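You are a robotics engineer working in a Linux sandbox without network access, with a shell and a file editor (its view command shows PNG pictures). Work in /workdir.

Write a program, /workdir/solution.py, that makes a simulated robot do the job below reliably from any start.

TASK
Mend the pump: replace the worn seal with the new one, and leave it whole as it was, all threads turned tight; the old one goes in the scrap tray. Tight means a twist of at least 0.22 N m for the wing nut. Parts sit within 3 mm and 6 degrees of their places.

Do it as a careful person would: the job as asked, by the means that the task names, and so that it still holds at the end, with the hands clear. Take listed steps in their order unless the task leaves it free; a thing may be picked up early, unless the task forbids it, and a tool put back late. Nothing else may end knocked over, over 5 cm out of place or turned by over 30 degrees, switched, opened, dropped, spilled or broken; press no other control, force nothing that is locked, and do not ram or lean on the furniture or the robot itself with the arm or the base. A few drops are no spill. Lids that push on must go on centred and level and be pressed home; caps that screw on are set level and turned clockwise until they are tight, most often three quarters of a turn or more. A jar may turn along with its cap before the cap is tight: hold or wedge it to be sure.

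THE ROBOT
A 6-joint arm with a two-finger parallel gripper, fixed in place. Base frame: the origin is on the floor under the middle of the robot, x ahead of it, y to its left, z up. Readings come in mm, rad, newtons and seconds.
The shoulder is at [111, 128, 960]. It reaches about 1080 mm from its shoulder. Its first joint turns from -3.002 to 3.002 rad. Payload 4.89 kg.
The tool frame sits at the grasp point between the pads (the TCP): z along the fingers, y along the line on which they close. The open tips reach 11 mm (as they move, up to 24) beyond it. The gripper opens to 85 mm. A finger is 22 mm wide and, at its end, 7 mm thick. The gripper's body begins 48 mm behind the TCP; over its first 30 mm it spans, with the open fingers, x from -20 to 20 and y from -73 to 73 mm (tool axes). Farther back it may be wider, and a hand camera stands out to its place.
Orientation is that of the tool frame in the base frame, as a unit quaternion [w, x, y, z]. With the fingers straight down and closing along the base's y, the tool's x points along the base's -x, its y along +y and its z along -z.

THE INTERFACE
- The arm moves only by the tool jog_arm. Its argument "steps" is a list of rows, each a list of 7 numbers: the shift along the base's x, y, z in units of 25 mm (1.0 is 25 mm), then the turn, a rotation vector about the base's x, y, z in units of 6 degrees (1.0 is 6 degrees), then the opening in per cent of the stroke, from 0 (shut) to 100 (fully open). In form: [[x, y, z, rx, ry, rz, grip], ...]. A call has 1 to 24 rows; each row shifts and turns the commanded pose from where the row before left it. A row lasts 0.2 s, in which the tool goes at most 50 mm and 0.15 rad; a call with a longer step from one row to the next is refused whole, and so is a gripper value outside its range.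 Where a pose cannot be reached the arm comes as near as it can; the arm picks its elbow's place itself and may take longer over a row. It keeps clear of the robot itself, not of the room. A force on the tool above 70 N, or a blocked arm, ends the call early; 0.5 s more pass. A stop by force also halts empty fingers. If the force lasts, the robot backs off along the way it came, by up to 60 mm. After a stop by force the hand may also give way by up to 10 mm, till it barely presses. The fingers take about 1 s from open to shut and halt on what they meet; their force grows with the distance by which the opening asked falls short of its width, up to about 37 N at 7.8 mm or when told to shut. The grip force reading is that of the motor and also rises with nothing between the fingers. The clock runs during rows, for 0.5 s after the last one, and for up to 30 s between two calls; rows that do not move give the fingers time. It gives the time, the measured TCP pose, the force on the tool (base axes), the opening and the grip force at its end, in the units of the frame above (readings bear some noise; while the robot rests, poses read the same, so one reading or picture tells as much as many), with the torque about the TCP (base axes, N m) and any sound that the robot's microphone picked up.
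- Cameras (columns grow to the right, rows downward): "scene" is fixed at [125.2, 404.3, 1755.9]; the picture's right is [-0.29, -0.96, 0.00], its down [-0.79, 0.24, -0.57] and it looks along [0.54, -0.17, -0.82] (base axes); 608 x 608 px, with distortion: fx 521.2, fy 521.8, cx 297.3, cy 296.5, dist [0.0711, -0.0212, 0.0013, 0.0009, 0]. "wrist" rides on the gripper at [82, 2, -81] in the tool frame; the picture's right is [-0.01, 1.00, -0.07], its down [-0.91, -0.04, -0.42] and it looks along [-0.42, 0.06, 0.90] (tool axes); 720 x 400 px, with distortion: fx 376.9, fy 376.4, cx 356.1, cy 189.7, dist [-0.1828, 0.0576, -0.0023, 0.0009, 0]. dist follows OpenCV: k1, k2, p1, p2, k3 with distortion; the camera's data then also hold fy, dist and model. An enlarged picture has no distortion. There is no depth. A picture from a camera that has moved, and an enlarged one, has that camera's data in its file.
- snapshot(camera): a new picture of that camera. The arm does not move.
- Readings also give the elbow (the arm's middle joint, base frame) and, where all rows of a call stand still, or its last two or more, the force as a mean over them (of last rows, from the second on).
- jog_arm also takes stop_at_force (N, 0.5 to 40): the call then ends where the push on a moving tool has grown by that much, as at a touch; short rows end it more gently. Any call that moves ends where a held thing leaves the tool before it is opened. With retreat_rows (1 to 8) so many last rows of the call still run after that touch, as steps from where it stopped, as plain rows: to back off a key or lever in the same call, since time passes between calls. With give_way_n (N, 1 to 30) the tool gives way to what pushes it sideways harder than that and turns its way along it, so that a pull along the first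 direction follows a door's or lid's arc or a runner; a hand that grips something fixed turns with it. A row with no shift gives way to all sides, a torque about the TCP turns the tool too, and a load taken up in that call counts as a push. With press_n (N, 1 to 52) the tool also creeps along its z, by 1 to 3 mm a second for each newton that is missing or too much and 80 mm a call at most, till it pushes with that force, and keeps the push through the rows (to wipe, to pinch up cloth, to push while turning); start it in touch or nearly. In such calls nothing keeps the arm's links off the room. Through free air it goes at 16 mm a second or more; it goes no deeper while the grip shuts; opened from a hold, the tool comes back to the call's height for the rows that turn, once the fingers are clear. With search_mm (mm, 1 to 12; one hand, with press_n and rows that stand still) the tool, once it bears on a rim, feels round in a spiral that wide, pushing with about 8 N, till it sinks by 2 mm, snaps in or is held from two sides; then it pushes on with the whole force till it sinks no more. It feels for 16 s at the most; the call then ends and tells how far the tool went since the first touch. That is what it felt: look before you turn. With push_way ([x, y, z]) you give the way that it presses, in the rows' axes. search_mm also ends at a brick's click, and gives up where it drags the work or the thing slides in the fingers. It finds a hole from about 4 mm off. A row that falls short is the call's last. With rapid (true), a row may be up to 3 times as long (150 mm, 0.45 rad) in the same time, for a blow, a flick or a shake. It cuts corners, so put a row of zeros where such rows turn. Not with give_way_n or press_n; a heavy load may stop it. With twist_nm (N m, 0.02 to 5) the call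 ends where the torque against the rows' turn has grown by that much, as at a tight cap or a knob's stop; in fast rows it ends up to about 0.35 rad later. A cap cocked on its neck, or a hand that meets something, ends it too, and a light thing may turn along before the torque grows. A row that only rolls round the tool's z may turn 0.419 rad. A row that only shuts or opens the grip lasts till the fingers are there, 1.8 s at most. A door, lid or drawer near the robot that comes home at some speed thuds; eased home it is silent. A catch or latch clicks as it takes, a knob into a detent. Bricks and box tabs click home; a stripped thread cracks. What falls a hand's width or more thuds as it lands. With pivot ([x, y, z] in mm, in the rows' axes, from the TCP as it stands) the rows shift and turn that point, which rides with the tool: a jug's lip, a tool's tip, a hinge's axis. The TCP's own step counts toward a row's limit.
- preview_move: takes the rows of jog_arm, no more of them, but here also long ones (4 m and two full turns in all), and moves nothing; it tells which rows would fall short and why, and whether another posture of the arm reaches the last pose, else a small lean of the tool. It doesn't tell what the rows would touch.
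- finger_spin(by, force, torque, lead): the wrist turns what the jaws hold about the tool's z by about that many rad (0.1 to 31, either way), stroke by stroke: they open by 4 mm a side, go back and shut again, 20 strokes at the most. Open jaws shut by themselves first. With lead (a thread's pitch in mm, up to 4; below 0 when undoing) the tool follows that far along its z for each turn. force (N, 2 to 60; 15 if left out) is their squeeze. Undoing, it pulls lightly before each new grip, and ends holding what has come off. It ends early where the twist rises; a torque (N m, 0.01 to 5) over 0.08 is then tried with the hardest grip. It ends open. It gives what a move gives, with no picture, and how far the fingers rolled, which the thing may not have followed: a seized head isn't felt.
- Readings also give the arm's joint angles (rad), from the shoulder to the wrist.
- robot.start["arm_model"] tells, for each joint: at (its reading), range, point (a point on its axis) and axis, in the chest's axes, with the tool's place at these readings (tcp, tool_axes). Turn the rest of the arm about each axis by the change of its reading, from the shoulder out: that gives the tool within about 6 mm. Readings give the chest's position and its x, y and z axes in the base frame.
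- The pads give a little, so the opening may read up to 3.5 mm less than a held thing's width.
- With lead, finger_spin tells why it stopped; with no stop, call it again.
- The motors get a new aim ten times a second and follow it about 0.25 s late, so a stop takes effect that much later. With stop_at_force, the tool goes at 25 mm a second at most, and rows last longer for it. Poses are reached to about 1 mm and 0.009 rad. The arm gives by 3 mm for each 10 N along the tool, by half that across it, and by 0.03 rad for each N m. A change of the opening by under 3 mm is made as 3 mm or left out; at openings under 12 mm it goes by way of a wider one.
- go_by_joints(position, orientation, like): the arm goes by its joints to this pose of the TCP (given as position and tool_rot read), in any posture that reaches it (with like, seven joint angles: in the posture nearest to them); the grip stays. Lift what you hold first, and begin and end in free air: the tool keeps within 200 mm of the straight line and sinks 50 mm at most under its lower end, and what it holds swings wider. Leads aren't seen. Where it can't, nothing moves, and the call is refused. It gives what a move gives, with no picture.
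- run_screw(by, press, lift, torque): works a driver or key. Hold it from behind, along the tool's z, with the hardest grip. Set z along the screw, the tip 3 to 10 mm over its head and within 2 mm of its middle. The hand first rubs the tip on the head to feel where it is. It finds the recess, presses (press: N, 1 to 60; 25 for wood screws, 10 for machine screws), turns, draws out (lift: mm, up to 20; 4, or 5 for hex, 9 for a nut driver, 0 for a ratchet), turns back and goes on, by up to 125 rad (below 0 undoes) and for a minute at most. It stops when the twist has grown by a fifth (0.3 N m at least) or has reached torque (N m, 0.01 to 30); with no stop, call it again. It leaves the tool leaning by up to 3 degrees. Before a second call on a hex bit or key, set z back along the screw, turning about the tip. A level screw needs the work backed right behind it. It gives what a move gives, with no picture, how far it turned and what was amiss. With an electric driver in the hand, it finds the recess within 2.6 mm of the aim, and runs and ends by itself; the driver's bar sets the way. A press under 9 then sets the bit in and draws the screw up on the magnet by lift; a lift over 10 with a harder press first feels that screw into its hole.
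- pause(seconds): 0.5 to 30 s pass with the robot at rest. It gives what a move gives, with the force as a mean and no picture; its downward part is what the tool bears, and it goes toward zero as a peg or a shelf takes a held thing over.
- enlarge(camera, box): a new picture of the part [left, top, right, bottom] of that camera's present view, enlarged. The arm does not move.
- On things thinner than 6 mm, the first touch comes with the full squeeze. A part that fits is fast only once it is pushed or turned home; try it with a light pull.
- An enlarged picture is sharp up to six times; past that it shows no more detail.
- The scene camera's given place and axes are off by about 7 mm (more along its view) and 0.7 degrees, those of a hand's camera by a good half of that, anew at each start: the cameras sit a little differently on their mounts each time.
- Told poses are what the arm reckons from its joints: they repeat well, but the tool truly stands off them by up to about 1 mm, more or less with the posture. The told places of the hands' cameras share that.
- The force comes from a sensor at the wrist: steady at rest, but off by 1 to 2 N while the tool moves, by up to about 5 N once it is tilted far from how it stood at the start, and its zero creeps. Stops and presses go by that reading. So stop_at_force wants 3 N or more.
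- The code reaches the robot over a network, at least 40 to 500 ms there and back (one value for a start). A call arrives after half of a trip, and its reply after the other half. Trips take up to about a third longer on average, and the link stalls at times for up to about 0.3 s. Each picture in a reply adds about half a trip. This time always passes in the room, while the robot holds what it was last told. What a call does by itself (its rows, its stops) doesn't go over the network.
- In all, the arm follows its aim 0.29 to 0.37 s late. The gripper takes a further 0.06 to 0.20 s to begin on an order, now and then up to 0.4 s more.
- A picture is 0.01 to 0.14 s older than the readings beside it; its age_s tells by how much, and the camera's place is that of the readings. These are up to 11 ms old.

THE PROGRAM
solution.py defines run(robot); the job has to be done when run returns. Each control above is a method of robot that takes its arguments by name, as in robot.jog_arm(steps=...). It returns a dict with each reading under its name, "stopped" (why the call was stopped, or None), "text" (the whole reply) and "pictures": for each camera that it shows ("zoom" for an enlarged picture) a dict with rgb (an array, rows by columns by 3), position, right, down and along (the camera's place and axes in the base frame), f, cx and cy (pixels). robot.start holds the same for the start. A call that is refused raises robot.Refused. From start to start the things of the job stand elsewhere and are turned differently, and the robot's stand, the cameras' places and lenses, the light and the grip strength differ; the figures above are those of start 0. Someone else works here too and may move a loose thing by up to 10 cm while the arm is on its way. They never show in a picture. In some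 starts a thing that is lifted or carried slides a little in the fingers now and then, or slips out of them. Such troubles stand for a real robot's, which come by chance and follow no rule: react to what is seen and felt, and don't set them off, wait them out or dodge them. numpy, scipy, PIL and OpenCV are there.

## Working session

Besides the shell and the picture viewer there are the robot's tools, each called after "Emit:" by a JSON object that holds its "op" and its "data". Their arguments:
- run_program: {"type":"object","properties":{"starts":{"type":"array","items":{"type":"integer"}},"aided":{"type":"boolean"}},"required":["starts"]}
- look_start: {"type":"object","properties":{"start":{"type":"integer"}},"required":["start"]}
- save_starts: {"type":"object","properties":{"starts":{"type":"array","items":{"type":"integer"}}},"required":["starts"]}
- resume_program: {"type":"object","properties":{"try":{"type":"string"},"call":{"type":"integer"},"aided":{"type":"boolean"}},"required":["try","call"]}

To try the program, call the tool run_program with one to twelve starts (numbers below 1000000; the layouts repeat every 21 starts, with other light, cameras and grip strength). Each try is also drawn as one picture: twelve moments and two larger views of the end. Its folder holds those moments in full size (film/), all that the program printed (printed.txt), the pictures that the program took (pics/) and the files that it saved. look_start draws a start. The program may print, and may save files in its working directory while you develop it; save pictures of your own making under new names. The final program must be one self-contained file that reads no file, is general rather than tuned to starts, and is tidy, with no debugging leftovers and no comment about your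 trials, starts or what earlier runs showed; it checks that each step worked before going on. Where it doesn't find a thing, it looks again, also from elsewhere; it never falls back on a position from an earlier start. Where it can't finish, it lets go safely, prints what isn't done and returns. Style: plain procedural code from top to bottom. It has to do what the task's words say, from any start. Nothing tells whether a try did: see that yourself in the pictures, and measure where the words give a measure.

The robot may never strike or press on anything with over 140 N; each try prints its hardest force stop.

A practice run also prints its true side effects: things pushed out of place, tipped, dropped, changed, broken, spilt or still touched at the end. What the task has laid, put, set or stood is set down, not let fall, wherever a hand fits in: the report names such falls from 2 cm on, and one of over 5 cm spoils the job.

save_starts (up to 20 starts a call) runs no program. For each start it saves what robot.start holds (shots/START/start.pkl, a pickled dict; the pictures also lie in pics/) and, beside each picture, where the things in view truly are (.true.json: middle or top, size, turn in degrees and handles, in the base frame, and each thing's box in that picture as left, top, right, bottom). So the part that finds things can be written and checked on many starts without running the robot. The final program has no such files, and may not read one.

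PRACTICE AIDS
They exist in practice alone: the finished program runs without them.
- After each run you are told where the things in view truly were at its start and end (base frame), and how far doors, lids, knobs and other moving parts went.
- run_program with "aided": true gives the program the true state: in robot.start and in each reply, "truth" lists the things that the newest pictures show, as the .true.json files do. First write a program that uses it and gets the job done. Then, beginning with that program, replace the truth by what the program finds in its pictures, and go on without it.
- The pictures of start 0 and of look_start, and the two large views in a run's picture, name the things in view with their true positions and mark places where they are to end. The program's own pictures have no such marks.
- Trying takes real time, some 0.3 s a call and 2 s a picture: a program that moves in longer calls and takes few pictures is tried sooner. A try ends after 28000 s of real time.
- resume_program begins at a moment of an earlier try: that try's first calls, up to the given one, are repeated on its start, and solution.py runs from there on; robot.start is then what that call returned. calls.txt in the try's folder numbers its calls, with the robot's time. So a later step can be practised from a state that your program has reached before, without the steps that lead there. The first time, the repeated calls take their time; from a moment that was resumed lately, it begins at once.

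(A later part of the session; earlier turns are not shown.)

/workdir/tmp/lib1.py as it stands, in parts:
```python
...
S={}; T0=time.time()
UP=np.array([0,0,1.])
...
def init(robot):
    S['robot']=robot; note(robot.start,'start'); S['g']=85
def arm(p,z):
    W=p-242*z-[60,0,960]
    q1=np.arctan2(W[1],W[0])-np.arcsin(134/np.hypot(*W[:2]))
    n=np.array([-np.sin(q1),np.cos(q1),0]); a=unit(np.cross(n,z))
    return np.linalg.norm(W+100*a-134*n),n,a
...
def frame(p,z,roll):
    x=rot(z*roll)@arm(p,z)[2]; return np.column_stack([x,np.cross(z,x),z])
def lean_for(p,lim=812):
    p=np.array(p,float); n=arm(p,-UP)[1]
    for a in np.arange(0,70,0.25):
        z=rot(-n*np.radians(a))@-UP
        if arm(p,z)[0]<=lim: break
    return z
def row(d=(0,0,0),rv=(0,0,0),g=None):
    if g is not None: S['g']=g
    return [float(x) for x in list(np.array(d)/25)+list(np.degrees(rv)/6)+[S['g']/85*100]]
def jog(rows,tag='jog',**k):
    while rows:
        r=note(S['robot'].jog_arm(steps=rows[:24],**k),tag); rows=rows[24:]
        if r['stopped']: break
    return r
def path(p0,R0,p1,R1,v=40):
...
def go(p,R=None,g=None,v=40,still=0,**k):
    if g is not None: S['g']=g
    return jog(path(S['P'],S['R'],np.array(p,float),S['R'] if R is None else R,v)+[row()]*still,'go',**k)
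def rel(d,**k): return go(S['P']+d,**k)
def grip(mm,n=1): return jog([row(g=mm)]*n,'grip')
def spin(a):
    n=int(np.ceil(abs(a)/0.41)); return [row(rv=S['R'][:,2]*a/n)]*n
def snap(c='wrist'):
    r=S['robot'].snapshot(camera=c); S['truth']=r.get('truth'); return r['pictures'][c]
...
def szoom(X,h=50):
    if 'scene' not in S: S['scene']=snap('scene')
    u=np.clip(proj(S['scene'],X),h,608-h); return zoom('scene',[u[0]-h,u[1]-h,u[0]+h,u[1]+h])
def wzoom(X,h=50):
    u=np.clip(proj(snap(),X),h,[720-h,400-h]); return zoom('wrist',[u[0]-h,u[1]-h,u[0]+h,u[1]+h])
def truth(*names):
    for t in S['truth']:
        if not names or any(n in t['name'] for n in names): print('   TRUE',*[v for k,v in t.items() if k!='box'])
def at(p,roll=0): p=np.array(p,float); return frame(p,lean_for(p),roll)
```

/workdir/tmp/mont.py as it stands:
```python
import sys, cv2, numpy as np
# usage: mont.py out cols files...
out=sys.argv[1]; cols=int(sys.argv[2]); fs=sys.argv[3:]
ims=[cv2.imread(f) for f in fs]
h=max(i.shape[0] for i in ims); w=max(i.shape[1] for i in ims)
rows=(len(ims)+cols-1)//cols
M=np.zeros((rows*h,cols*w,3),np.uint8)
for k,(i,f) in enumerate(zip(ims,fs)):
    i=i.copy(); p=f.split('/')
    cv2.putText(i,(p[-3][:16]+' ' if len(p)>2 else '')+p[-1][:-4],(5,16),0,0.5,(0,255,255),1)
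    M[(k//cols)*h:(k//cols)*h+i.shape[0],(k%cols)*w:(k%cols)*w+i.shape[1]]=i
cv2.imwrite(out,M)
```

```bash
cd /workdir; head -75 runs/006_start5/printed.txt | cut -c1-190; python3 tmp/mont.py tmp/m.png 3 $(ls runs/006_start5/pics/*wrist.png | head -n 10 | tail -n 9)
```

```text
start rt 0 t 0.0 P [ 315.1  436.5 1136.2] lean 0.0 yaw -0.0 q4 1.60 q6 44 F [0.0, 0.1, 0.0] T [-0.02, 0.0, 0.0] w 85.1 g 0.1  
/workdir/runs/006_start5 True
go rt 1 t 1.5 P [ 315.1  436.4 1000.1] lean 0.0 yaw -0.0 q4 1.89 q6 44 F [-0.5, -0.1, -0.2] T [0.01, -0.09, -0.01] w 85.1 g 0.1  
go rt 2 t 5.6 P [931.6 257.8 998. ] lean 7.8 yaw -111.6 q4 0.24 q6 120 F [0.5, 0.6, 0.9] T [-0.1, 0.07, -0.01] w 31.7 g 0.1  
go rt 3 t 7.1 P [930.7 257.9 944.1] lean 5.4 yaw -111.7 q4 0.34 q6 120 F [0.0, -0.5, 0.4] T [0.09, -0.01, 0.02] w 31.7 g 0.2  
turn rt 12 t 11.6 P [931.3 257.4 945.1] lean 5.2 yaw 178.6 q4 0.32 q6 -171 F [0.6, -2.5, -5.5] T [-0.07, -0.03, -0.03] w 14.3 g 38.1  
   TRUE wing nut [932.0, 258.0, 930.0] [34.0, 15.0, 21.0] 6.0 0 [919.0, 940.0]
   TRUE wing nut [829.0, 272.0, 927.0] [34.0, 15.0, 21.0] -68.0 0 [917.0, 938.0]
   TRUE wing nut [868.0, 175.0, 928.0] [34.0, 15.0, 21.0] -164.0 0 [918.0, 939.0]
back rt 18 t 16.7 P [929.9 257.6 960.5] lean 5.3 yaw -162.8 q4 0.27 q6 171 F [0.4, 0.6, 1.0] T [-0.03, 0.05, 0.01] w 32.3 g 0.6  
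go rt 22 t 18.6 P [930.6 258.7 942.9] lean 5.1 yaw -162.7 q4 0.33 q6 171 F [0.5, 0.8, 0.0] T [-0.08, 0.07, -0.01] w 42.0 g 0.5  
turn rt 33 t 23.1 P [931.  257.6 945.5] lean 5.0 yaw 178.9 q4 0.30 q6 -171 F [3.1, -2.7, -1.7] T [0.1, 0.04, -0.04] w 13.6 g 38.2  
   TRUE wing nut [932.0, 258.0, 930.0] [34.0, 15.0, 21.0] -160.0 0 [920.0, 941.0]
   TRUE wing nut [829.0, 272.0, 927.0] [34.0, 15.0, 21.0] -68.0 0 [917.0, 938.0]
   TRUE wing nut [868.0, 175.0, 928.0] [34.0, 15.0, 21.0] -164.0 0 [918.0, 939.0]
go rt 36 t 24.2 P [931.9 258.8 999.8] lean 7.9 yaw 178.6 q4 0.24 q6 -171 F [0.9, -0.1, 0.5] T [0.04, 0.14, 0.01] w 0.0 g 25.9 stopped in row 2: the held thing left the tool; the commanded po
   TRUE wing nut [932.0, 259.0, 930.0] [34.0, 15.0, 21.0] 179.0 0 [920.0, 941.0]
   TRUE wing nut [829.0, 272.0, 927.0] [34.0, 15.0, 21.0] -67.0 0 [917.0, 938.0]
   TRUE wing nut [869.0, 176.0, 928.0] [34.0, 15.0, 21.0] -163.0 0 [918.0, 939.0]
go rt 39 t 29.1 P [800.2 391.3 999.9] lean 0.3 yaw 18.4 q4 0.61 q6 0 F [0.5, 0.2, 0.7] T [-0.02, 0.07, 0.0] w 0.0 g 25.4  
go rt 40 t 31.4 P [799.4 389.4 780.6] lean 0.3 yaw 18.6 q4 0.94 q6 0 F [-0.17, 0.22, -0.24] T [-0.06, -0.07, -0.01] w 0.0 g 26.1  
go rt 42 t 34.0 P [799.8 389.8 764.8] lean 0.3 yaw 18.6 q4 0.95 q6 0 F [-0.9, 0.1, 1.7] T [-0.01, -0.16, -0.01] w 0.0 g 25.7 stopped in row 11: the force on the tool changed by as much as wa
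grip rt 42 t 35.5 P [799.8 389.8 764.8] lean 0.3 yaw 18.6 q4 0.95 q6 0 F [-0.99, -0.03, 1.2] T [0.01, -0.17, 0.0] w 29.9 g 0.2  
go rt 43 t 36.6 P [799.5 389.6 814.6] lean 0.3 yaw 18.6 q4 0.92 q6 0 F [0.2, 0.2, -0.1] T [-0.02, 0.02, -0.01] w 29.9 g 0.0  
   TRUE wing nut [932.0, 259.0, 930.0] [34.0, 15.0, 21.0] 179.0 0 [920.0, 941.0]
   TRUE wing nut [829.0, 272.0, 927.0] [34.0, 15.0, 21.0] -67.0 0 [917.0, 938.0]
   TRUE wing nut [869.0, 176.0, 928.0] [34.0, 15.0, 21.0] -163.0 0 [918.0, 939.0]
go rt 44 t 38.5 P [ 799.6  389.7 1000.1] lean 0.3 yaw 18.6 q4 0.61 q6 0 F [-0.7, 0.0, 0.1] T [-0.01, -0.09, -0.02] w 29.9 g 0.2  
go rt 45 t 41.4 P [829.9 271.4 997.3] lean 0.2 yaw -68.2 q4 0.77 q6 78 F [-0.1, 0.7, 0.8] T [-0.11, -0.03, -0.03] w 32.8 g 0.1  
go rt 46 t 42.9 P [828.7 271.9 941.6] lean 0.4 yaw -67.6 q4 0.88 q6 78 F [-0.4, 0.4, 0.2] T [-0.07, -0.08, -0.02] w 32.8 g 0.0  
turn rt 55 t 47.0 P [828.  272.1 942.1] lean 0.4 yaw -179.2 q4 0.89 q6 -171 F [-2.5, -0.8, -4.8] T [-0.07, 0.1, -0.05] w 14.3 g 37.8  
   TRUE wing nut [932.0, 259.0, 930.0] [34.0, 15.0, 21.0] 179.0 0 [920.0, 941.0]
   TRUE wing nut [829.0, 272.0, 928.0] [34.0, 15.0, 21.0] -179.0 0 [918.0, 939.0]
   TRUE wing nut [869.0, 176.0, 928.0] [34.0, 15.0, 21.0] -163.0 0 [918.0, 939.0]
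back rt 63 t 52.0 P [829.3 272.4 956.9] lean 0.4 yaw -161.0 q4 0.85 q6 171 F [-0.6, 0.4, 0.1] T [-0.04, -0.09, -0.03] w 31.7 g 0.0  
go rt 63 t 53.1 P [828.6 272.  943.5] lean 0.3 yaw -160.3 q4 0.88 q6 170 F [-0.9, 0.4, 0.6] T [-0.03, -0.17, 0.01] w 31.7 g 0.1  
turn rt 74 t 58.2 P [828.3 272.1 944.4] lean 0.2 yaw -179.5 q4 0.88 q6 -171 F [0.0, 1.0, -4.8] T [-0.13, -0.06, -0.01] w 14.3 g 37.4  
   TRUE wing nut [932.0, 259.0, 930.0] [34.0, 15.0, 21.0] 179.0 0 [920.0, 941.0]
   TRUE wing nut [829.0, 272.0, 929.0] [34.0, 15.0, 21.0] -1.0 0 [918.0, 939.0]
   TRUE wing nut [869.0, 176.0, 928.0] [34.0, 15.0, 21.0] -163.0 0 [918.0, 939.0]
back rt 81 t 63.3 P [828.5 272.  959.3] lean 0.2 yaw -160.8 q4 0.85 q6 171 F [-1.2, 0.5, 0.4] T [0.06, -0.07, -0.01] w 32.3 g 0.0  
go rt 84 t 65.0 P [828.6 271.9 943.2] lean 0.5 yaw -160.5 q4 0.89 q6 171 F [-0.1, 0.8, -0.2] T [-0.12, -0.01, 0.0] w 31.9 g 0.1  
turn rt 96 t 70.0 P [829.  272.  944.3] lean 0.5 yaw -179.5 q4 0.87 q6 -171 F [0.3, 1.5, -3.7] T [-0.24, 0.01, 0.01] w 13.6 g 38.4  
back rt 105 t 75.0 P [828.5 271.9 959.8] lean 0.3 yaw -160.8 q4 0.85 q6 171 F [-0.7, 0.3, 2.0] T [0.03, -0.03, 0.0] w 31.9 g 1.1  
go rt 108 t 76.7 P [829.2 272.2 946.5] lean 0.3 yaw -161.0 q4 0.87 q6 171 F [-1.2, 0.8, 8.4] T [-0.08, -0.03, 0.01] w 34.1 g 16.9  
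turn rt 120 t 81.3 P [829.2 271.9 947.5] lean 0.1 yaw -179.3 q4 0.87 q6 -171 F [0.3, 1.3, 0.3] T [-0.11, -0.04, -0.04] w 34.1 g 36.9  
go rt 121 t 82.3 P [829.9 272.3 998.6] lean 0.3 yaw -179.2 q4 0.76 q6 -171 F [-0.8, -0.4, -0.3] T [0.08, -0.13, -0.01] w 20.9 g 0.7 stopped in row 2: the held thing left the tool; the comman
   TRUE wing nut [932.0, 259.0, 930.0] [34.0, 15.0, 21.0] 179.0 0 [920.0, 941.0]
   TRUE wing nut [829.0, 272.0, 929.0] [34.0, 15.0, 21.0] -97.0 0 [919.0, 940.0]
   TRUE wing nut [869.0, 176.0, 928.0] [34.0, 15.0, 21.0] -163.0 0 [918.0, 939.0]
go rt 125 t 87.2 P [ 750.1  370.2 1000.7] lean 0.3 yaw 18.2 q4 0.94 q6 0 F [-0.2, 0.0, -0.2] T [0.0, -0.03, -0.02] w 0.0 g 29.8  
go rt 126 t 89.5 P [749.7 370.1 779.4] lean 0.2 yaw 18.3 q4 1.20 q6 0 F [-0.13, 0.37, -0.03] T [-0.05, -0.06, 0.01] w 0.0 g 30.3  
go rt 128 t 92.2 P [750. 370. 765.] lean 0.2 yaw 18.3 q4 1.20 q6 0 F [-0.5, 0.4, 0.5] T [-0.07, -0.07, -0.01] w 0.0 g 30.1 stopped in row 11: the force on the tool changed by as much as was 
grip rt 129 t 93.7 P [750. 370. 765.] lean 0.2 yaw 18.3 q4 1.20 q6 0 F [-0.42, 0.18, 0.27] T [-0.04, -0.04, -0.02] w 29.9 g 0.2  
go rt 129 t 94.8 P [749.8 370.2 814.4] lean 0.2 yaw 18.3 q4 1.18 q6 0 F [-0.7, 0.5, -0.5] T [-0.09, -0.14, -0.02] w 29.9 g 0.1  
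   TRUE wing nut [932.0, 259.0, 930.0] [34.0, 15.0, 21.0] 179.0 0 [920.0, 941.0]
   TRUE wing nut [829.0, 272.0, 929.0] [34.0, 15.0, 21.0] -97.0 0 [919.0, 940.0]
   TRUE wing nut [869.0, 176.0, 928.0] [34.0, 15.0, 21.0] -163.0 0 [918.0, 939.0]
go rt 131 t 96.7 P [750.  370.  999.9] lean 0.2 yaw 18.3 q4 0.94 q6 0 F [-0.7, 0.2, 0.5] T [-0.02, -0.1, 0.01] w 29.9 g 0.0  
go rt 133 t 101.8 P [868.1 174.  998.2] lean 0.5 yaw -164.0 q4 0.69 q6 167 F [-0.6, 0.2, 0.2] T [-0.04, -0.09, -0.02] w 32.8 g 0.0  
go rt 134 t 103.3 P [868.7 175.1 942.5] lean 0.3 yaw -163.9 q4 0.82 q6 167 F [-0.4, 0.3, 1.2] T [-0.03, -0.07, -0.02] w 32.8 g 0.0  
turn rt 146 t 108.2 P [868.6 175.5 943.3] lean 0.5 yaw 173.5 q4 0.81 q6 -171 F [-0.1, -0.7, -7.4] T [0.04, -0.03, 0.01] w 14.3 g 38.0  
   TRUE wing nut [932.0, 259.0, 930.0] [34.0, 15.0, 21.0] 179.0 0 [920.0, 941.0]
   TRUE wing nut [829.0, 272.0, 929.0] [34.0, 15.0, 21.0] -97.0 0 [919.0, 940.0]
   TRUE wing nut [869.0, 176.0, 929.0] [34.0, 15.0, 21.0] 174.0 0 [919.0, 940.0]
back rt 154 t 113.2 P [868.4 175.4 958.7] lean 0.5 yaw -168.3 q4 0.79 q6 171 F [0.1, 0.3, 0.2] T [-0.02, 0.0, -0.02] w 31.9 g 0.1  
go rt 154 t 114.3 P [867.8 174.7 943.2] lean 0.3 yaw -167.7 q4 0.81 q6 171 F [-0.2, 0.3, 0.5] T [-0.05, -0.03, 0.0] w 31.9 g 0.0  
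turn rt 167 t 119.3 P [868.  175.3 944.3] lean 0.0 yaw 174.0 q4 0.81 q6 -171 F [-0.9, 3.2, -5.3] T [-0.05, -0.08, -0.04] w 13.6 g 37.7  
   TRUE wing nut [932.0, 259.0, 930.0] [34.0, 15.0, 21.0] 179.0 0 [920.0, 941.0]
   TRUE wing nut [829.0, 272.0, 929.0] [34.0, 15.0, 21.0] -97.0 0 [919.0, 940.0]
   TRUE wing nut [869.0, 176.0, 930.0] [34.0, 15.0, 21.0] 14.0 0 [919.0, 940.0]
back rt 176 t 124.4 P [868.2 175.3 960. ] lean 0.1 yaw -168.1 q4 0.78 q6 171 F [-2.3, 1.5, 3.0] T [0.01, -0.06, 0.01] w 32.3 g 2.5  
go rt 180 t 126.1 P [868.  175.3 948.6] lean 0.4 yaw -167.9 q4 0.81 q6 171 F [0.0, 3.9, 8.9] T [-0.02, -0.06, -0.02] w 34.1 g 17.0  
turn rt 191 t 130.7 P [868.1 175.5 948.9] lean 0.3 yaw 173.3 q4 0.81 q6 -171 F [2.1, 3.1, 3.2] T [0.11, -0.06, -0.05] w 34.1 g 36.1  
go rt 192 t 131.8 P [867.4 173.9 997.1] lean 0.3 yaw 173.8 q4 0.69 q6 -171 F [-0.8, 0.0, -0.1] T [-0.02, -0.13, -0.03] w 18.0 g 1.3 stopped in row 2: the held thing left the tool; the comman
```

View /workdir/tmp/m.png

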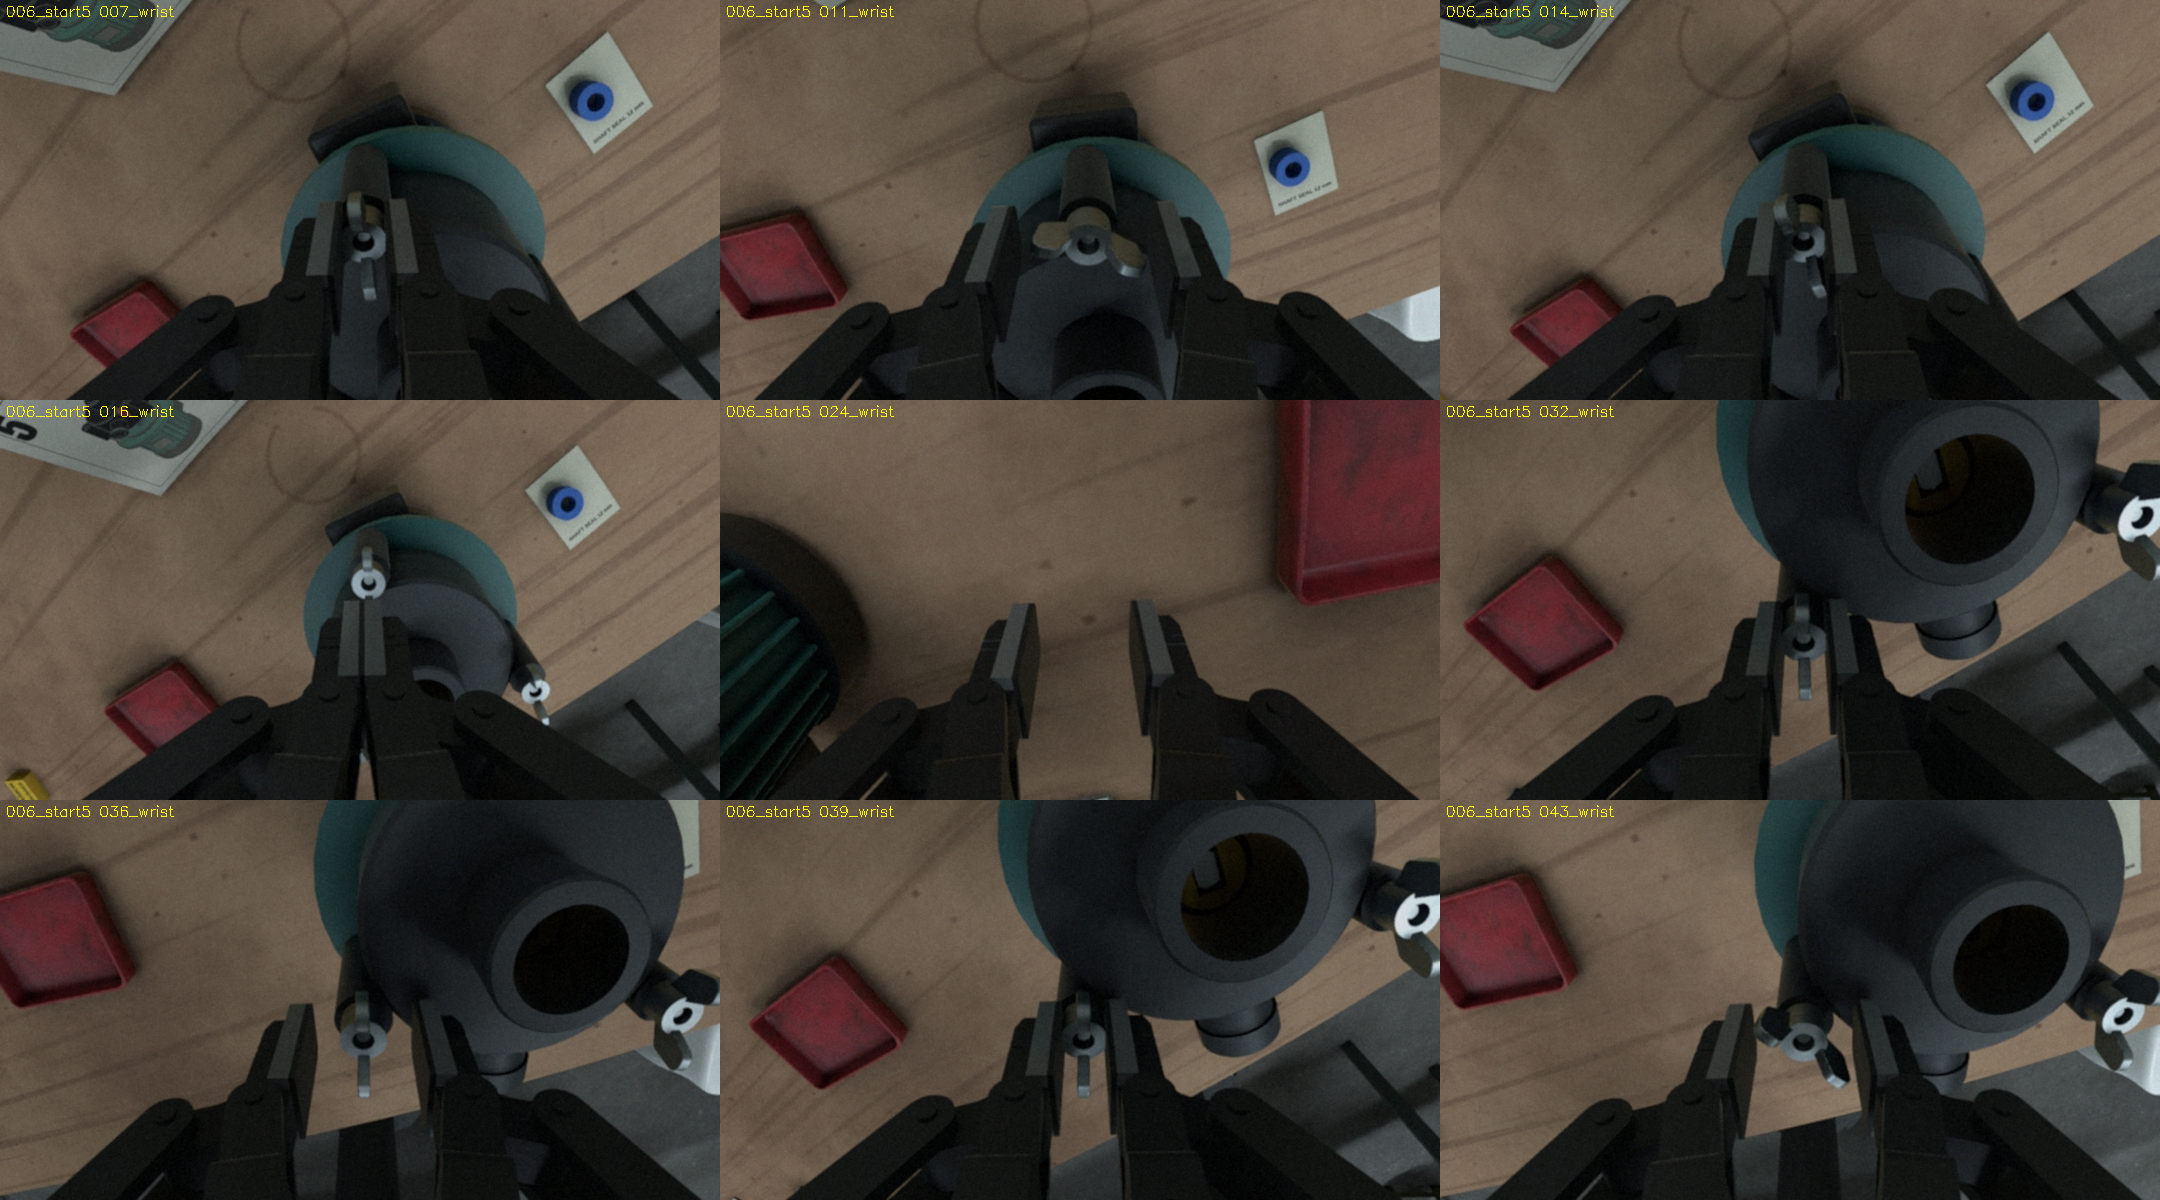

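```bash
cd /workdir; cat >> tmp/lib1.py <<'E'
def unscrew(n,yaw):
    n=np.array(n,float); p=n+15*UP
    z=lean_for(p+10*UP,815); p=n-5*UP-20.5*z
    a=arm(p,z)[2]; w=np.array([np.cos(np.radians(yaw)),np.sin(np.radians(yaw)),0])
    roll=np.arctan2(np.cross(a,w)@z,a@w)%np.pi
    L=3.02
    roll=min(roll,L)
    go([*S['P'][:2],1000]); go(n+70*UP,at(n+70*UP,roll),g=32)
    go(p,frame(p,z,roll),v=15)
    for i in range(10):
        jog([row(g=0)]+spin(-L-S['r']['joint angles'][6]),'turn')
        f=S['r']['contact_force'][2]; z0=S['P'][2]
        if i<3: snap(); truth('nut')
        if i>=3:
            jog([row(4*UP),row()],'pull')
            if S['r']['contact_force'][2]-S['F0']>-2.5 and S['P'][2]-z0>2: break
        p=p+UP*(roll+L)/6.1; roll=L
        h=p+24*UP; Rh=at(h,-L)
        jog([row(g=32)]+path(S['P'],S['R'],h,Rh)+[row(rv=Rh[:,2]*2*L/15)]*15,'back')
        go(p,frame(p,z,roll),v=12)
        if i<3: snap()
    rel(12*UP,v=4)
    go(n+70*UP,at(n+70*UP,-2.98)); snap(); truth('nut')
def park(x,y):
    go([x,y,1000],at([x,y,1000])); go([x,y,780],still=2); rel([0,0,-25],v=2,stop_at_force=4); grip(30); rel([0,0,50]); wzoom([x,y,750],55); truth('nut')
E
cat tmp/lib1.py - > solution.py <<'E'
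def run(robot):
    init(robot); S['F0']=robot.start['contact_force'][2]
    unscrew([932,258,929],68); park(800,390)
    unscrew([829,272,927],-68); park(750,370)
    unscrew([868,175,928],-164); park(860,100)
    c=np.array([876.3,235,945])
    go([860,100,1000],at([860,100,1000]))
    R=at(c+85*UP); go(c+55*UP,R,g=55); snap(); go(c+3*UP,R,v=15); grip(0); snap()
    rel([0,0,30],v=5,still=2); rel([0,0,50],v=10,still=2); snap(); szoom(c); truth()
E
```

```text
(no output)
```

Emit:
{"op": "run_program", "data": {"starts": [5], "aided": true}}

```text
start 5: the program ran to its end; ended at 280 s after 133 calls; force stops 0; side effects: pp casing is still touched; picture: runs/007_start5/film.png
truly, at the start (base frame, mm): pool pump motor middle [880.0, 236.0, 834.0], turned -68.0 degrees; new seal middle [935.0, 88.0, 750.0], turned 178.0 degrees; pump casing middle [871.0, 233.0, 904.0], turned -68.0 degrees; wing nut middle [932.0, 258.0, 929.0], turned 68.0 degrees; wing nut middle [829.0, 272.0, 927.0], turned -68.0 degrees; wing nut middle [868.0, 175.0, 928.0], turned -164.0 degrees; tray top [714.0, 510.0, 745.0], turned -62.0 degrees
truly, at the end (base frame, mm): pool pump motor middle [880.0, 237.0, 834.0], turned -68.0 degrees; new seal middle [935.0, 88.0, 750.0], turned 178.0 degrees; brass impeller middle [876.0, 235.0, 905.0], turned -68.0 degrees; pump casing middle [871.0, 233.0, 983.0], turned -68.0 degrees; wing nut middle [800.0, 390.0, 751.0], turned 177.0 degrees; wing nut middle [750.0, 371.0, 751.0], turned -4.0 degrees; wing nut middle [861.0, 100.0, 751.0], turned -24.0 degrees; worn seal middle [876.0, 235.0, 872.0], turned -68.0 degrees; seal card middle [937.0, 75.0, 742.0], turned -49.0 degrees; pump leaflet middle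 [1173.0, 342.0, 879.0], turned -52.0 degrees; scrap tray middle [714.0, 510.0, 753.0], turned -62.0 degrees
truly, parts that move: white mailer right inner wall turns from 90 (shut) to 0 (open) degrees: 0 at the start, 0 to 0 on the way, 0 at the end
 10: the force on the tool changed by as much as was asked; the commanded pose now lies on the row's line, as far along as the tool got ["stopped in row 10: the force on the tool changed by as much as was asked; the commanded pose now lies on the row's line, as far along as the tool got"]
grip rt 373 t 267.5 P [860.1 100.1 766.3] lean 0.3 yaw -2.2 q4 1.10 q6 -0 F [-0.94, 0.41, 0.75] T [-0.04, -0.12, -0.01] w 29.7 g 0.1  
go rt 374 t 268.6 P [860.5 100.6 816.9] lean 0.3 yaw -2.2 q4 1.08 q6 -0 F [-0.8, 0.8, 0.0] T [-0.1, -0.11, -0.02] w 29.7 g 0.0  
   TRUE wing nut [800.0, 390.0, 751.0] [34.0, 15.0, 21.0] 177.0 0 [741.0, 762.0]
   TRUE wing nut [750.0, 371.0, 751.0] [34.0, 15.0, 21.0] -4.0 0 [741.0, 762.0]
   TRUE wing nut [861.0, 100.0, 751.0] [34.0, 15.0, 21.0] -24.0 0 [741.0, 762.0]
go rt 376 t 270.5 P [859.7  99.9 999.3] lean 0.4 yaw -2.6 q4 0.82 q6 0 F [-0.7, -0.8, -1.0] T [0.09, -0.11, -0.01] w 29.7 g 0.0  
go rt 377 t 272.1 P [ 876.3  235.2 1000.3] lean 0.4 yaw 6.9 q4 0.50 q6 0 F [-0.8, -0.1, 0.0] T [0.0, -0.12, 0.0] w 55.7 g 0.0  
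go rt 378 t 273.8 P [876.4 235.2 947.9] lean 0.3 yaw 6.9 q4 0.65 q6 0 F [-1.0, 0.5, 0.3] T [-0.05, -0.14, 0.0] w 55.7 g 0.0  
grip rt 380 t 275.2 P [876.6 234.8 947.9] lean 0.4 yaw 6.9 q4 0.64 q6 0 F [-1.0, 0.44, 0.0] T [-0.08, -0.13, 0.0] w 40.0 g 37.8  
go rt 383 t 277.6 P [876.2 234.7 977.9] lean 0.3 yaw 6.9 q4 0.57 q6 0 F [-1.53, -0.45, -2.62] T [0.03, -0.23, -0.02] w 40.0 g 37.9  
go rt 385 t 279.9 P [ 876.6  235.1 1027.1] lean 0.3 yaw 6.9 q4 0.38 q6 0 F [-1.26, 0.07, -3.17] T [0.0, -0.21, -0.01] w 40.0 g 37.6  
   TRUE pool pump motor [880.0, 237.0, 834.0] [142.0, 149.0, 185.0] -68.0 0 [741.0, 926.0]
   TRUE new seal [935.0, 88.0, 750.0] [29.0, 29.0, 15.0] 178.0 0 [743.0, 758.0]
   TRUE brass impeller [876.0, 235.0, 905.0] [81.0, 81.0, 21.0] -68.0 0 [894.0, 915.0]
   TRUE pump casing [871.0, 233.0, 983.0] [124.0, 152.0, 83.0] -68.0 0 [941.0, 1025.0]
   TRUE wing nut [800.0, 390.0, 751.0] [34.0, 15.0, 21.0] 177.0 0 [741.0, 762.0]
   TRUE wing nut [750.0, 371.0, 751.0] [34.0, 15.0, 21.0] -4.0 0 [741.0, 762.0]
   TRUE wing nut [861.0, 100.0, 751.0] [34.0, 15.0, 21.0] -24.0 0 [741.0, 762.0]
   TRUE worn seal [876.0, 235.0, 872.0] [29.0, 29.0, 15.0] -68.0 0 [865.0, 880.0]
   TRUE seal card [937.0, 75.0, 742.0] [60.0, 75.0, 2.0] -49.0 0 [741.0, 743.0]
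   TRUE pump leaflet [1173.0, 342.0, 879.0] [438.0, 201.0, 277.0] -52.0 0 [741.0, 1018.0]
   TRUE scrap tray [714.0, 510.0, 753.0] [125.0, 95.0, 23.0] -62.0 0 [741.0, 764.0]
```

```bash
cd /workdir; ls runs; head -100 runs/007_start5/printed.txt | cut -c1-170; tail -3 runs/007_start5/calls.txt; python3 tmp/mont.py tmp/m.png 3 $(ls runs/007_start5/pics/*.png | grep -v scene| tail -n 6)
```

```text
003_start1
004_start8
005_start8
006_start5
007_start5
start rt 0 t 0.0 P [ 315.1  436.5 1136.2] lean 0.0 yaw -0.0 q4 1.60 q6 44 F [0.0, 0.1, 0.0] T [-0.02, 0.0, 0.0] w 85.1 g 0.1  
go rt 1 t 1.5 P [ 315.1  436.4 1000.1] lean 0.0 yaw -0.0 q4 1.89 q6 44 F [-0.5, -0.1, -0.2] T [0.01, -0.09, -0.01] w 85.1 g 0.1  
go rt 2 t 5.6 P [931.6 257.7 998. ] lean 7.9 yaw -111.7 q4 0.24 q6 120 F [0.6, 0.6, 0.9] T [-0.1, 0.07, -0.01] w 31.7 g 0.1  
go rt 3 t 7.1 P [931.5 257.6 944.7] lean 4.2 yaw -111.8 q4 0.24 q6 120 F [-0.1, -0.3, 0.2] T [0.05, -0.03, 0.01] w 31.7 g 0.2  
turn rt 11 t 11.2 P [931.4 257.2 945. ] lean 4.2 yaw -178.8 q4 0.23 q6 -173 F [1.4, -1.6, 0.2] T [-0.01, -0.02, -0.04] w 14.3 g 37.5  
   TRUE wing nut [932.0, 258.0, 930.0] [34.0, 15.0, 21.0] 2.0 0 [919.0, 940.0]
   TRUE wing nut [829.0, 272.0, 927.0] [34.0, 15.0, 21.0] -68.0 0 [917.0, 938.0]
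   TRUE wing nut [868.0, 175.0, 928.0] [34.0, 15.0, 21.0] -164.0 0 [918.0, 939.0]
back rt 14 t 15.8 P [929.8 258.1 969.7] lean 5.7 yaw -165.1 q4 0.25 q6 173 F [0.1, -0.8, 0.8] T [0.1, 0.02, 0.0] w 32.3 g 0.0  
go rt 15 t 17.1 P [930.3 258.3 945.1] lean 4.0 yaw -165.0 q4 0.23 q6 173 F [-0.6, -0.3, 0.2] T [0.07, -0.1, 0.0] w 32.3 g 0.0  
turn rt 24 t 21.7 P [930.6 257.4 945.5] lean 4.0 yaw -178.9 q4 0.22 q6 -173 F [2.1, -2.8, 2.3] T [0.08, -0.02, -0.03] w 13.6 g 37.2  
   TRUE wing nut [932.0, 258.0, 931.0] [34.0, 15.0, 21.0] -20.0 0 [920.0, 941.0]
   TRUE wing nut [829.0, 272.0, 927.0] [34.0, 15.0, 21.0] -68.0 0 [917.0, 938.0]
   TRUE wing nut [868.0, 175.0, 928.0] [34.0, 15.0, 21.0] -164.0 0 [918.0, 939.0]
back rt 28 t 26.3 P [930.2 258.2 969.7] lean 5.4 yaw -165.2 q4 0.22 q6 173 F [0.5, 0.4, 1.1] T [-0.04, 0.06, -0.02] w 31.7 g 0.1  
go rt 28 t 27.4 P [930.4 258.3 946. ] lean 4.4 yaw -165.0 q4 0.26 q6 173 F [1.1, 0.3, 1.2] T [-0.06, 0.16, -0.01] w 31.7 g 0.0  
turn rt 39 t 32.0 P [930.7 257.  947.3] lean 4.4 yaw -179.0 q4 0.26 q6 -173 F [2.9, -2.7, 1.7] T [0.04, 0.03, -0.04] w 13.6 g 38.1  
   TRUE wing nut [932.0, 258.0, 932.0] [34.0, 15.0, 21.0] -20.0 0 [921.0, 942.0]
   TRUE wing nut [829.0, 272.0, 927.0] [34.0, 15.0, 21.0] -68.0 0 [917.0, 938.0]
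   TRUE wing nut [868.0, 175.0, 928.0] [34.0, 15.0, 21.0] -164.0 0 [918.0, 939.0]
back rt 42 t 36.6 P [930.5 258.8 970.4] lean 5.9 yaw -165.0 q4 0.25 q6 173 F [0.3, 0.0, 1.2] T [0.01, 0.06, -0.01] w 31.7 g 0.0  
go rt 43 t 37.6 P [930.3 257.2 947.4] lean 4.1 yaw -165.0 q4 0.24 q6 173 F [0.4, 0.3, 0.8] T [-0.04, 0.04, 0.01] w 31.7 g 0.1  
turn rt 53 t 42.2 P [930.8 257.3 947.9] lean 4.2 yaw -178.7 q4 0.23 q6 -173 F [-0.1, -0.3, 3.1] T [0.08, -0.04, -0.03] w 13.6 g 37.7  
pull rt 56 t 43.3 P [930.8 257.6 947.9] lean 4.1 yaw -178.9 q4 0.21 q6 -173 F [-2.5, -0.8, -5.7] T [0.01, -0.02, 0.04] w 13.6 g 37.7  
back rt 59 t 48.2 P [929.8 258.  975.5] lean 6.1 yaw -165.1 q4 0.25 q6 173 F [0.2, -0.3, 1.3] T [0.03, 0.01, -0.03] w 31.7 g 0.0  
go rt 60 t 49.5 P [930.6 257.8 946.8] lean 3.8 yaw -165.2 q4 0.21 q6 173 F [0.4, -0.2, 1.1] T [0.01, 0.07, 0.0] w 31.7 g 0.0  
turn rt 70 t 54.1 P [930.9 257.3 949.6] lean 3.8 yaw -178.9 q4 0.18 q6 -173 F [0.2, -0.1, 3.7] T [-0.05, 0.0, -0.06] w 13.6 g 37.6  
pull rt 73 t 55.2 P [930.9 257.3 949.6] lean 3.7 yaw -178.9 q4 0.17 q6 -173 F [-2.1, -0.6, -4.1] T [-0.04, -0.02, -0.01] w 13.6 g 37.6  
back rt 76 t 60.2 P [929.8 258.1 975.6] lean 6.1 yaw -165.1 q4 0.25 q6 173 F [0.5, 0.2, 0.3] T [-0.03, 0.07, -0.01] w 31.7 g 0.0  
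go rt 77 t 61.5 P [930.8 257.9 950. ] lean 4.2 yaw -165.1 q4 0.22 q6 173 F [0.2, 0.6, 0.6] T [-0.08, 0.02, -0.01] w 31.7 g 0.0  
turn rt 87 t 66.0 P [930.3 257.6 951.2] lean 3.8 yaw -178.9 q4 0.17 q6 -173 F [-1.0, -0.8, 4.5] T [0.03, 0.09, -0.02] w 13.6 g 37.9  
pull rt 90 t 67.2 P [931.1 257.9 952.7] lean 4.2 yaw -178.8 q4 0.18 q6 -173 F [0.0, -0.1, -0.1] T [0.01, -0.01, 0.0] w 13.6 g 37.8  
back rt 92 t 71.8 P [930.6 257.9 974.8] lean 6.0 yaw -165.2 q4 0.23 q6 173 F [1.2, 0.4, 0.2] T [-0.06, 0.13, -0.01] w 31.7 g 0.0  
go rt 93 t 73.0 P [930.1 257.7 950.3] lean 4.2 yaw -164.7 q4 0.23 q6 173 F [0.3, -0.2, 0.4] T [0.02, 0.05, -0.02] w 31.7 g 0.1  
turn rt 104 t 77.5 P [930.  257.6 950.5] lean 4.3 yaw -179.3 q4 0.23 q6 -173 F [0.8, 0.5, 3.0] T [-0.05, -0.03, -0.01] w 13.6 g 37.3  
pull rt 106 t 78.6 P [930.2 257.6 953.2] lean 4.3 yaw -179.4 q4 0.21 q6 -173 F [0.1, -0.1, 0.5] T [-0.01, 0.02, -0.01] w 13.6 g 37.9  
go rt 109 t 79.9 P [930.5 257.6 966.1] lean 4.3 yaw -179.4 q4 0.08 q6 -173 F [0.1, 0.2, 0.0] T [-0.03, 0.01, -0.03] w 13.6 g 38.1  
go rt 110 t 80.8 P [931.8 258.4 998.7] lean 7.8 yaw 178.9 q4 0.23 q6 -171 F [0.8, 0.4, -0.5] T [-0.06, 0.1, -0.02] w 13.6 g 37.9  
   TRUE wing nut [934.0, 259.0, 984.0] [34.0, 15.0, 21.0] -23.0 6 [972.0, 996.0]
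   TRUE wing nut [828.0, 272.0, 927.0] [34.0, 15.0, 21.0] -68.0 0 [917.0, 938.0]
   TRUE wing nut [868.0, 175.0, 928.0] [34.0, 15.0, 21.0] -164.0 0 [918.0, 939.0]
go rt 115 t 85.7 P [ 800.1  390.  1001.2] lean 0.3 yaw 18.6 q4 0.61 q6 0 F [0.0, 0.2, -0.1] T [-0.02, -0.01, -0.01] w 13.6 g 37.8  
go rt 118 t 87.9 P [800.3 390.  779.3] lean 0.3 yaw 18.8 q4 0.94 q6 -0 F [0.11, 0.67, 0.07] T [-0.07, -0.03, 0.01] w 13.6 g 38.1  
go rt 120 t 90.4 P [800.5 390.1 767.8] lean 0.3 yaw 18.8 q4 0.94 q6 -0 F [0.3, 0.0, 0.6] T [0.0, 0.01, -0.01] w 13.6 g 37.7 stopped in row 10: the force on the tool chang
grip rt 120 t 91.5 P [800.5 390.1 767.8] lean 0.3 yaw 18.8 q4 0.94 q6 -0 F [0.19, 0.07, 0.17] T [0.0, 0.02, -0.01] w 29.7 g 0.1  
go rt 121 t 92.6 P [799.9 390.  817.4] lean 0.3 yaw 18.8 q4 0.92 q6 -0 F [0.1, 0.2, -0.9] T [-0.01, 0.0, -0.02] w 29.7 g 0.0  
   TRUE wing nut [800.0, 390.0, 751.0] [34.0, 15.0, 21.0] 177.0 0 [741.0, 762.0]
   TRUE wing nut [828.0, 272.0, 927.0] [34.0, 15.0, 21.0] -68.0 0 [917.0, 938.0]
   TRUE wing nut [868.0, 175.0, 928.0] [34.0, 15.0, 21.0] -164.0 0 [918.0, 939.0]
go rt 123 t 94.5 P [800.1 390.3 999.2] lean 0.3 yaw 18.8 q4 0.61 q6 -0 F [0.0, 0.6, -0.2] T [-0.07, -0.02, 0.0] w 29.7 g 0.0  
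go rt 124 t 97.4 P [828.3 271.7 997.4] lean 0.2 yaw -68.2 q4 0.78 q6 78 F [-0.2, -0.1, 0.2] T [0.0, 0.0, 0.01] w 32.8 g 0.1  
go rt 125 t 98.9 P [829.3 272.  942.7] lean 0.2 yaw -68.1 q4 0.88 q6 78 F [-0.9, 0.1, 0.6] T [0.0, -0.15, -0.01] w 32.3 g 0.1  
turn rt 133 t 102.6 P [828.3 271.8 943.6] lean 0.3 yaw -176.6 q4 0.87 q6 -173 F [-5.1, 0.4, 3.0] T [0.02, -0.02, -0.06] w 14.3 g 37.5  
   TRUE wing nut [800.0, 390.0, 751.0] [34.0, 15.0, 21.0] 177.0 0 [741.0, 762.0]
   TRUE wing nut [828.0, 272.0, 928.0] [34.0, 15.0, 21.0] -177.0 0 [918.0, 939.0]
   TRUE wing nut [868.0, 175.0, 928.0] [34.0, 15.0, 21.0] -164.0 0 [918.0, 939.0]
back rt 137 t 107.6 P [830.1 272.  966.4] lean 0.4 yaw -163.3 q4 0.84 q6 173 F [-0.4, 0.2, 0.7] T [-0.03, -0.05, 0.0] w 32.3 g 0.1  
go rt 138 t 108.7 P [829.4 271.3 942.6] lean 0.5 yaw -163.1 q4 0.87 q6 173 F [-0.8, 0.4, 0.3] T [-0.06, -0.12, 0.02] w 32.3 g 0.1  
turn rt 151 t 113.3 P [828.8 271.9 944.5] lean 0.4 yaw -176.4 q4 0.88 q6 -173 F [-0.1, 1.0, 2.8] T [-0.02, -0.02, -0.05] w 13.6 g 38.1  
   TRUE wing nut [800.0, 390.0, 751.0] [34.0, 15.0, 21.0] 177.0 0 [741.0, 762.0]
   TRUE wing nut [828.0, 272.0, 929.0] [34.0, 15.0, 21.0] 162.0 0 [919.0, 940.0]
   TRUE wing nut [868.0, 175.0, 928.0] [34.0, 15.0, 21.0] -164.0 0 [918.0, 939.0]
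back rt 155 t 117.9 P [829.1 272.  967. ] lean 0.3 yaw -163.1 q4 0.82 q6 173 F [-0.5, 0.4, 0.2] T [-0.03, -0.09, -0.01] w 31.7 g 0.0  
go rt 155 t 119.0 P [829.  272.1 944.9] lean 0.4 yaw -163.0 q4 0.88 q6 173 F [-0.5, 0.2, 0.1] T [-0.02, -0.06, 0.0] w 31.7 g 0.1  
turn rt 167 t 123.6 P [828.9 272.  945. ] lean 0.3 yaw -176.8 q4 0.88 q6 -173 F [-0.8, 0.8, 2.4] T [-0.05, -0.06, -0.04] w 13.6 g 37.6  
   TRUE wing nut [800.0, 390.0, 751.0] [34.0, 15.0, 21.0] 177.0 0 [741.0, 762.0]
   TRUE wing nut [828.0, 272.0, 930.0] [34.0, 15.0, 21.0] 161.0 0 [920.0, 941.0]
   TRUE wing nut [868.0, 175.0, 928.0] [34.0, 15.0, 21.0] -164.0 0 [918.0, 939.0]
back rt 171 t 128.2 P [828.9 271.9 968.7] lean 0.2 yaw -163.1 q4 0.83 q6 173 F [0.0, 0.0, -0.3] T [0.0, -0.01, -0.03] w 31.7 g 0.1  
go rt 172 t 129.3 P [829.  272.2 944.7] lean 0.2 yaw -162.9 q4 0.88 q6 173 F [-0.8, 0.2, 0.3] T [-0.03, -0.13, -0.01] w 31.7 g 0.0  
turn rt 184 t 133.9 P [829.1 272.  945.5] lean 0.4 yaw -177.1 q4 0.87 q6 -173 F [-1.6, 0.6, 2.7] T [-0.04, -0.14, -0.05] w 13.6 g 38.2  
pull rt 187 t 135.0 P [829.1 272.  945.5] lean 0.4 yaw -177.1 q4 0.87 q6 -173 F [-1.3, 0.3, -7.3] T [-0.03, -0.19, 0.03] w 13.6 g 38.1  
back rt 191 t 139.9 P [829.  272.2 973.9] lean 0.3 yaw -163.0 q4 0.82 q6 173 F [-0.2, 0.2, -0.1] T [-0.03, -0.03, -0.01] w 31.7 g 0.0  
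go rt 191 t 141.2 P [829.  272.2 945.9] lean 0.3 yaw -162.9 q4 0.88 q6 173 F [-0.7, 0.3, 0.4] T [-0.05, -0.1, -0.01] w 31.7 g 0.1  
turn rt 203 t 145.7 P [829.1 272.  947.2] lean 0.1 yaw -176.9 q4 0.87 q6 -173 F [-0.4, 0.2, 2.7] T [0.0, -0.11, -0.04] w 13.6 g 37.7  
pull rt 206 t 146.8 P [829.2 272.  947.2] lean 0.2 yaw -176.9 q4 0.87 q6 -173 F [-0.9, 0.2, -7.2] T [-0.01, -0.16, 0.02] w 13.6 g 37.2  
back rt 211 t 152.1 P [829.  272.  974.2] lean 0.3 yaw -163.1 q4 0.83 q6 173 F [-0.9, -0.6, 0.5] T [0.08, -0.13, -0.02] w 31.7 g 0.1  
go rt 211 t 153.4 P [828.8 272.  947.3] lean 0.3 yaw -162.9 q4 0.88 q6 173 F [0.2, -0.4, -0.2] T [0.06, 0.02, -0.01] w 31.7 g 0.2  
solution.py:15: RuntimeWarning: invalid value encountered in arccos
  print(tag,'rt %.0f'%(time.time()-T0),'t',r.get('clock'),'P',S['P'],'lean %.1f yaw %.1f q4 %.2f q6 %.0f'%(np.degrees(np.arccos(-R[2,2])),np.degrees(np.arctan2(-R[1,0],-R
turn rt 224 t 158.0 P [828.7 272.  947.6] lean nan yaw -176.8 q4 0.87 q6 -173 F [-0.6, 0.6, 2.8] T [-0.05, 0.02, 0.02] w 13.6 g 37.7  
pull rt 226 t 159.1 P [828.8 272.  947.6] lean 0.1 yaw -177.1 q4 0.87 q6 -173 F [-0.1, 0.2, -7.4] T [-0.03, -0.02, 0.01] w 13.6 g 37.8  
back rt 230 t 164.0 P [829.2 271.8 975.7] lean 0.2 yaw -163.2 q4 0.82 q6 173 F [-0.6, 0.1, 0.4] T [-0.01, -0.08, -0.01] w 31.7 g 0.0  
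go rt 231 t 165.3 P [829.  272.2 947.7] lean 0.4 yaw -162.5 q4 0.86 q6 173 F [-0.6, 0.0, 0.1] T [-0.01, -0.08, -0.01] w 31.7 g 0.0  
turn rt 242 t 169.8 P [828.5 271.9 948.6] lean 0.3 yaw -177.0 q4 0.87 q6 -173 F [-1.1, 0.1, 2.0] T [-0.01, -0.1, 0.01] w 13.6 g 37.8  
pull rt 245 t 170.9 P [828.6 271.9 951.6] lean 0.1 yaw -177.1 q4 0.86 q6 -173 F [-0.1, 0.7, -0.5] T [-0.1, -0.04, -0.04] w 13.6 g 37.4  
go rt 247 t 172.2 P [829.  272.  964.2] lean 0.1 yaw -177.1 q4 0.84 q6 -173 F [-0.6, 0.6, -0.1] T [-0.08, -0.1, -0.01] w 13.6 g 37.7  
go rt 248 t 173.2 P [828.9 271.9 996.5] lean 0.1 yaw -179.2 q4 0.77 q6 -171 F [-0.4, 0.6, -0.7] T [-0.09, -0.05, -0.01] w 13.6 g 37.3  
   TRUE wing nut [800.0, 390.0, 751.0] [34.0, 15.0, 21.0] 177.0 0 [741.0, 762.0]
   TRUE wing nut [829.0, 272.0, 982.0] [34.0, 15.0, 21.0] 158.0 0 [972.0, 993.0]
   TRUE wing nut [868.0, 175.0, 928.0] [34.0, 15.0, 21.0] -164.0 0 [918.0, 939.0]
go rt 255 t 178.0 P [ 750.8  370.  1000.3] lean 0.3 yaw 18.3 q4 0.93 q6 0 F [-0.6, -0.4, 0.1] T [0.05, -0.11, -0.01] w 13.6 g 37.9  
go rt 257 t 180.3 P [749.8 370.5 780.3] lean 0.3 yaw 18.4 q4 1.21 q6 0 F [-0.32, 0.57, -0.05] T [-0.05, -0.09, -0.01] w 13.6 g 37.9  
go rt 260 t 182.9 P [750.  370.4 765.9] lean 0.3 yaw 18.4 q4 1.21 q6 0 F [-1.1, 0.3, 0.6] T [-0.05, -0.17, 0.01] w 13.6 g 38.0 stopped in row 11: the force on the tool ch
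grip rt 261 t 184.0 P [749.9 370.5 765.9] lean 0.3 yaw 18.4 q4 1.21 q6 0 F [-1.16, 0.17, 0.59] T [-0.04, -0.16, 0.0] w 29.7 g 0.2  
go rt 261 t 185.1 P [750.  370.5 815.7] lean 0.3 yaw 18.4 q4 1.19 q6 0 F [-0.4, 0.0, -0.8] T [-0.01, -0.06, -0.03] w 29.7 g 0.0  
   TRUE wing nut [800.0, 390.0, 751.0] [34.0, 15.0, 21.0] 177.0 0 [741.0, 762.0]
   TRUE wing nut [750.0, 371.0, 751.0] [34.0, 15.0, 21.0] -4.0 0 [741.0, 762.0]
   TRUE wing nut [868.0, 175.0, 928.0] [34.0, 15.0, 21.0] -164.0 0 [918.0, 939.0]
go rt 263 t 187.0 P [ 749.9  370.6 1000.6] lean 0.3 yaw 18.4 q4 0.95 q6 0 F [-0.4, -0.1, -0.3] T [0.0, -0.06, -0.01] w 29.7 g 0.1  
131 280.0 s snapshot
132 280.1 s snapshot
133 280.2 s enlarge
```

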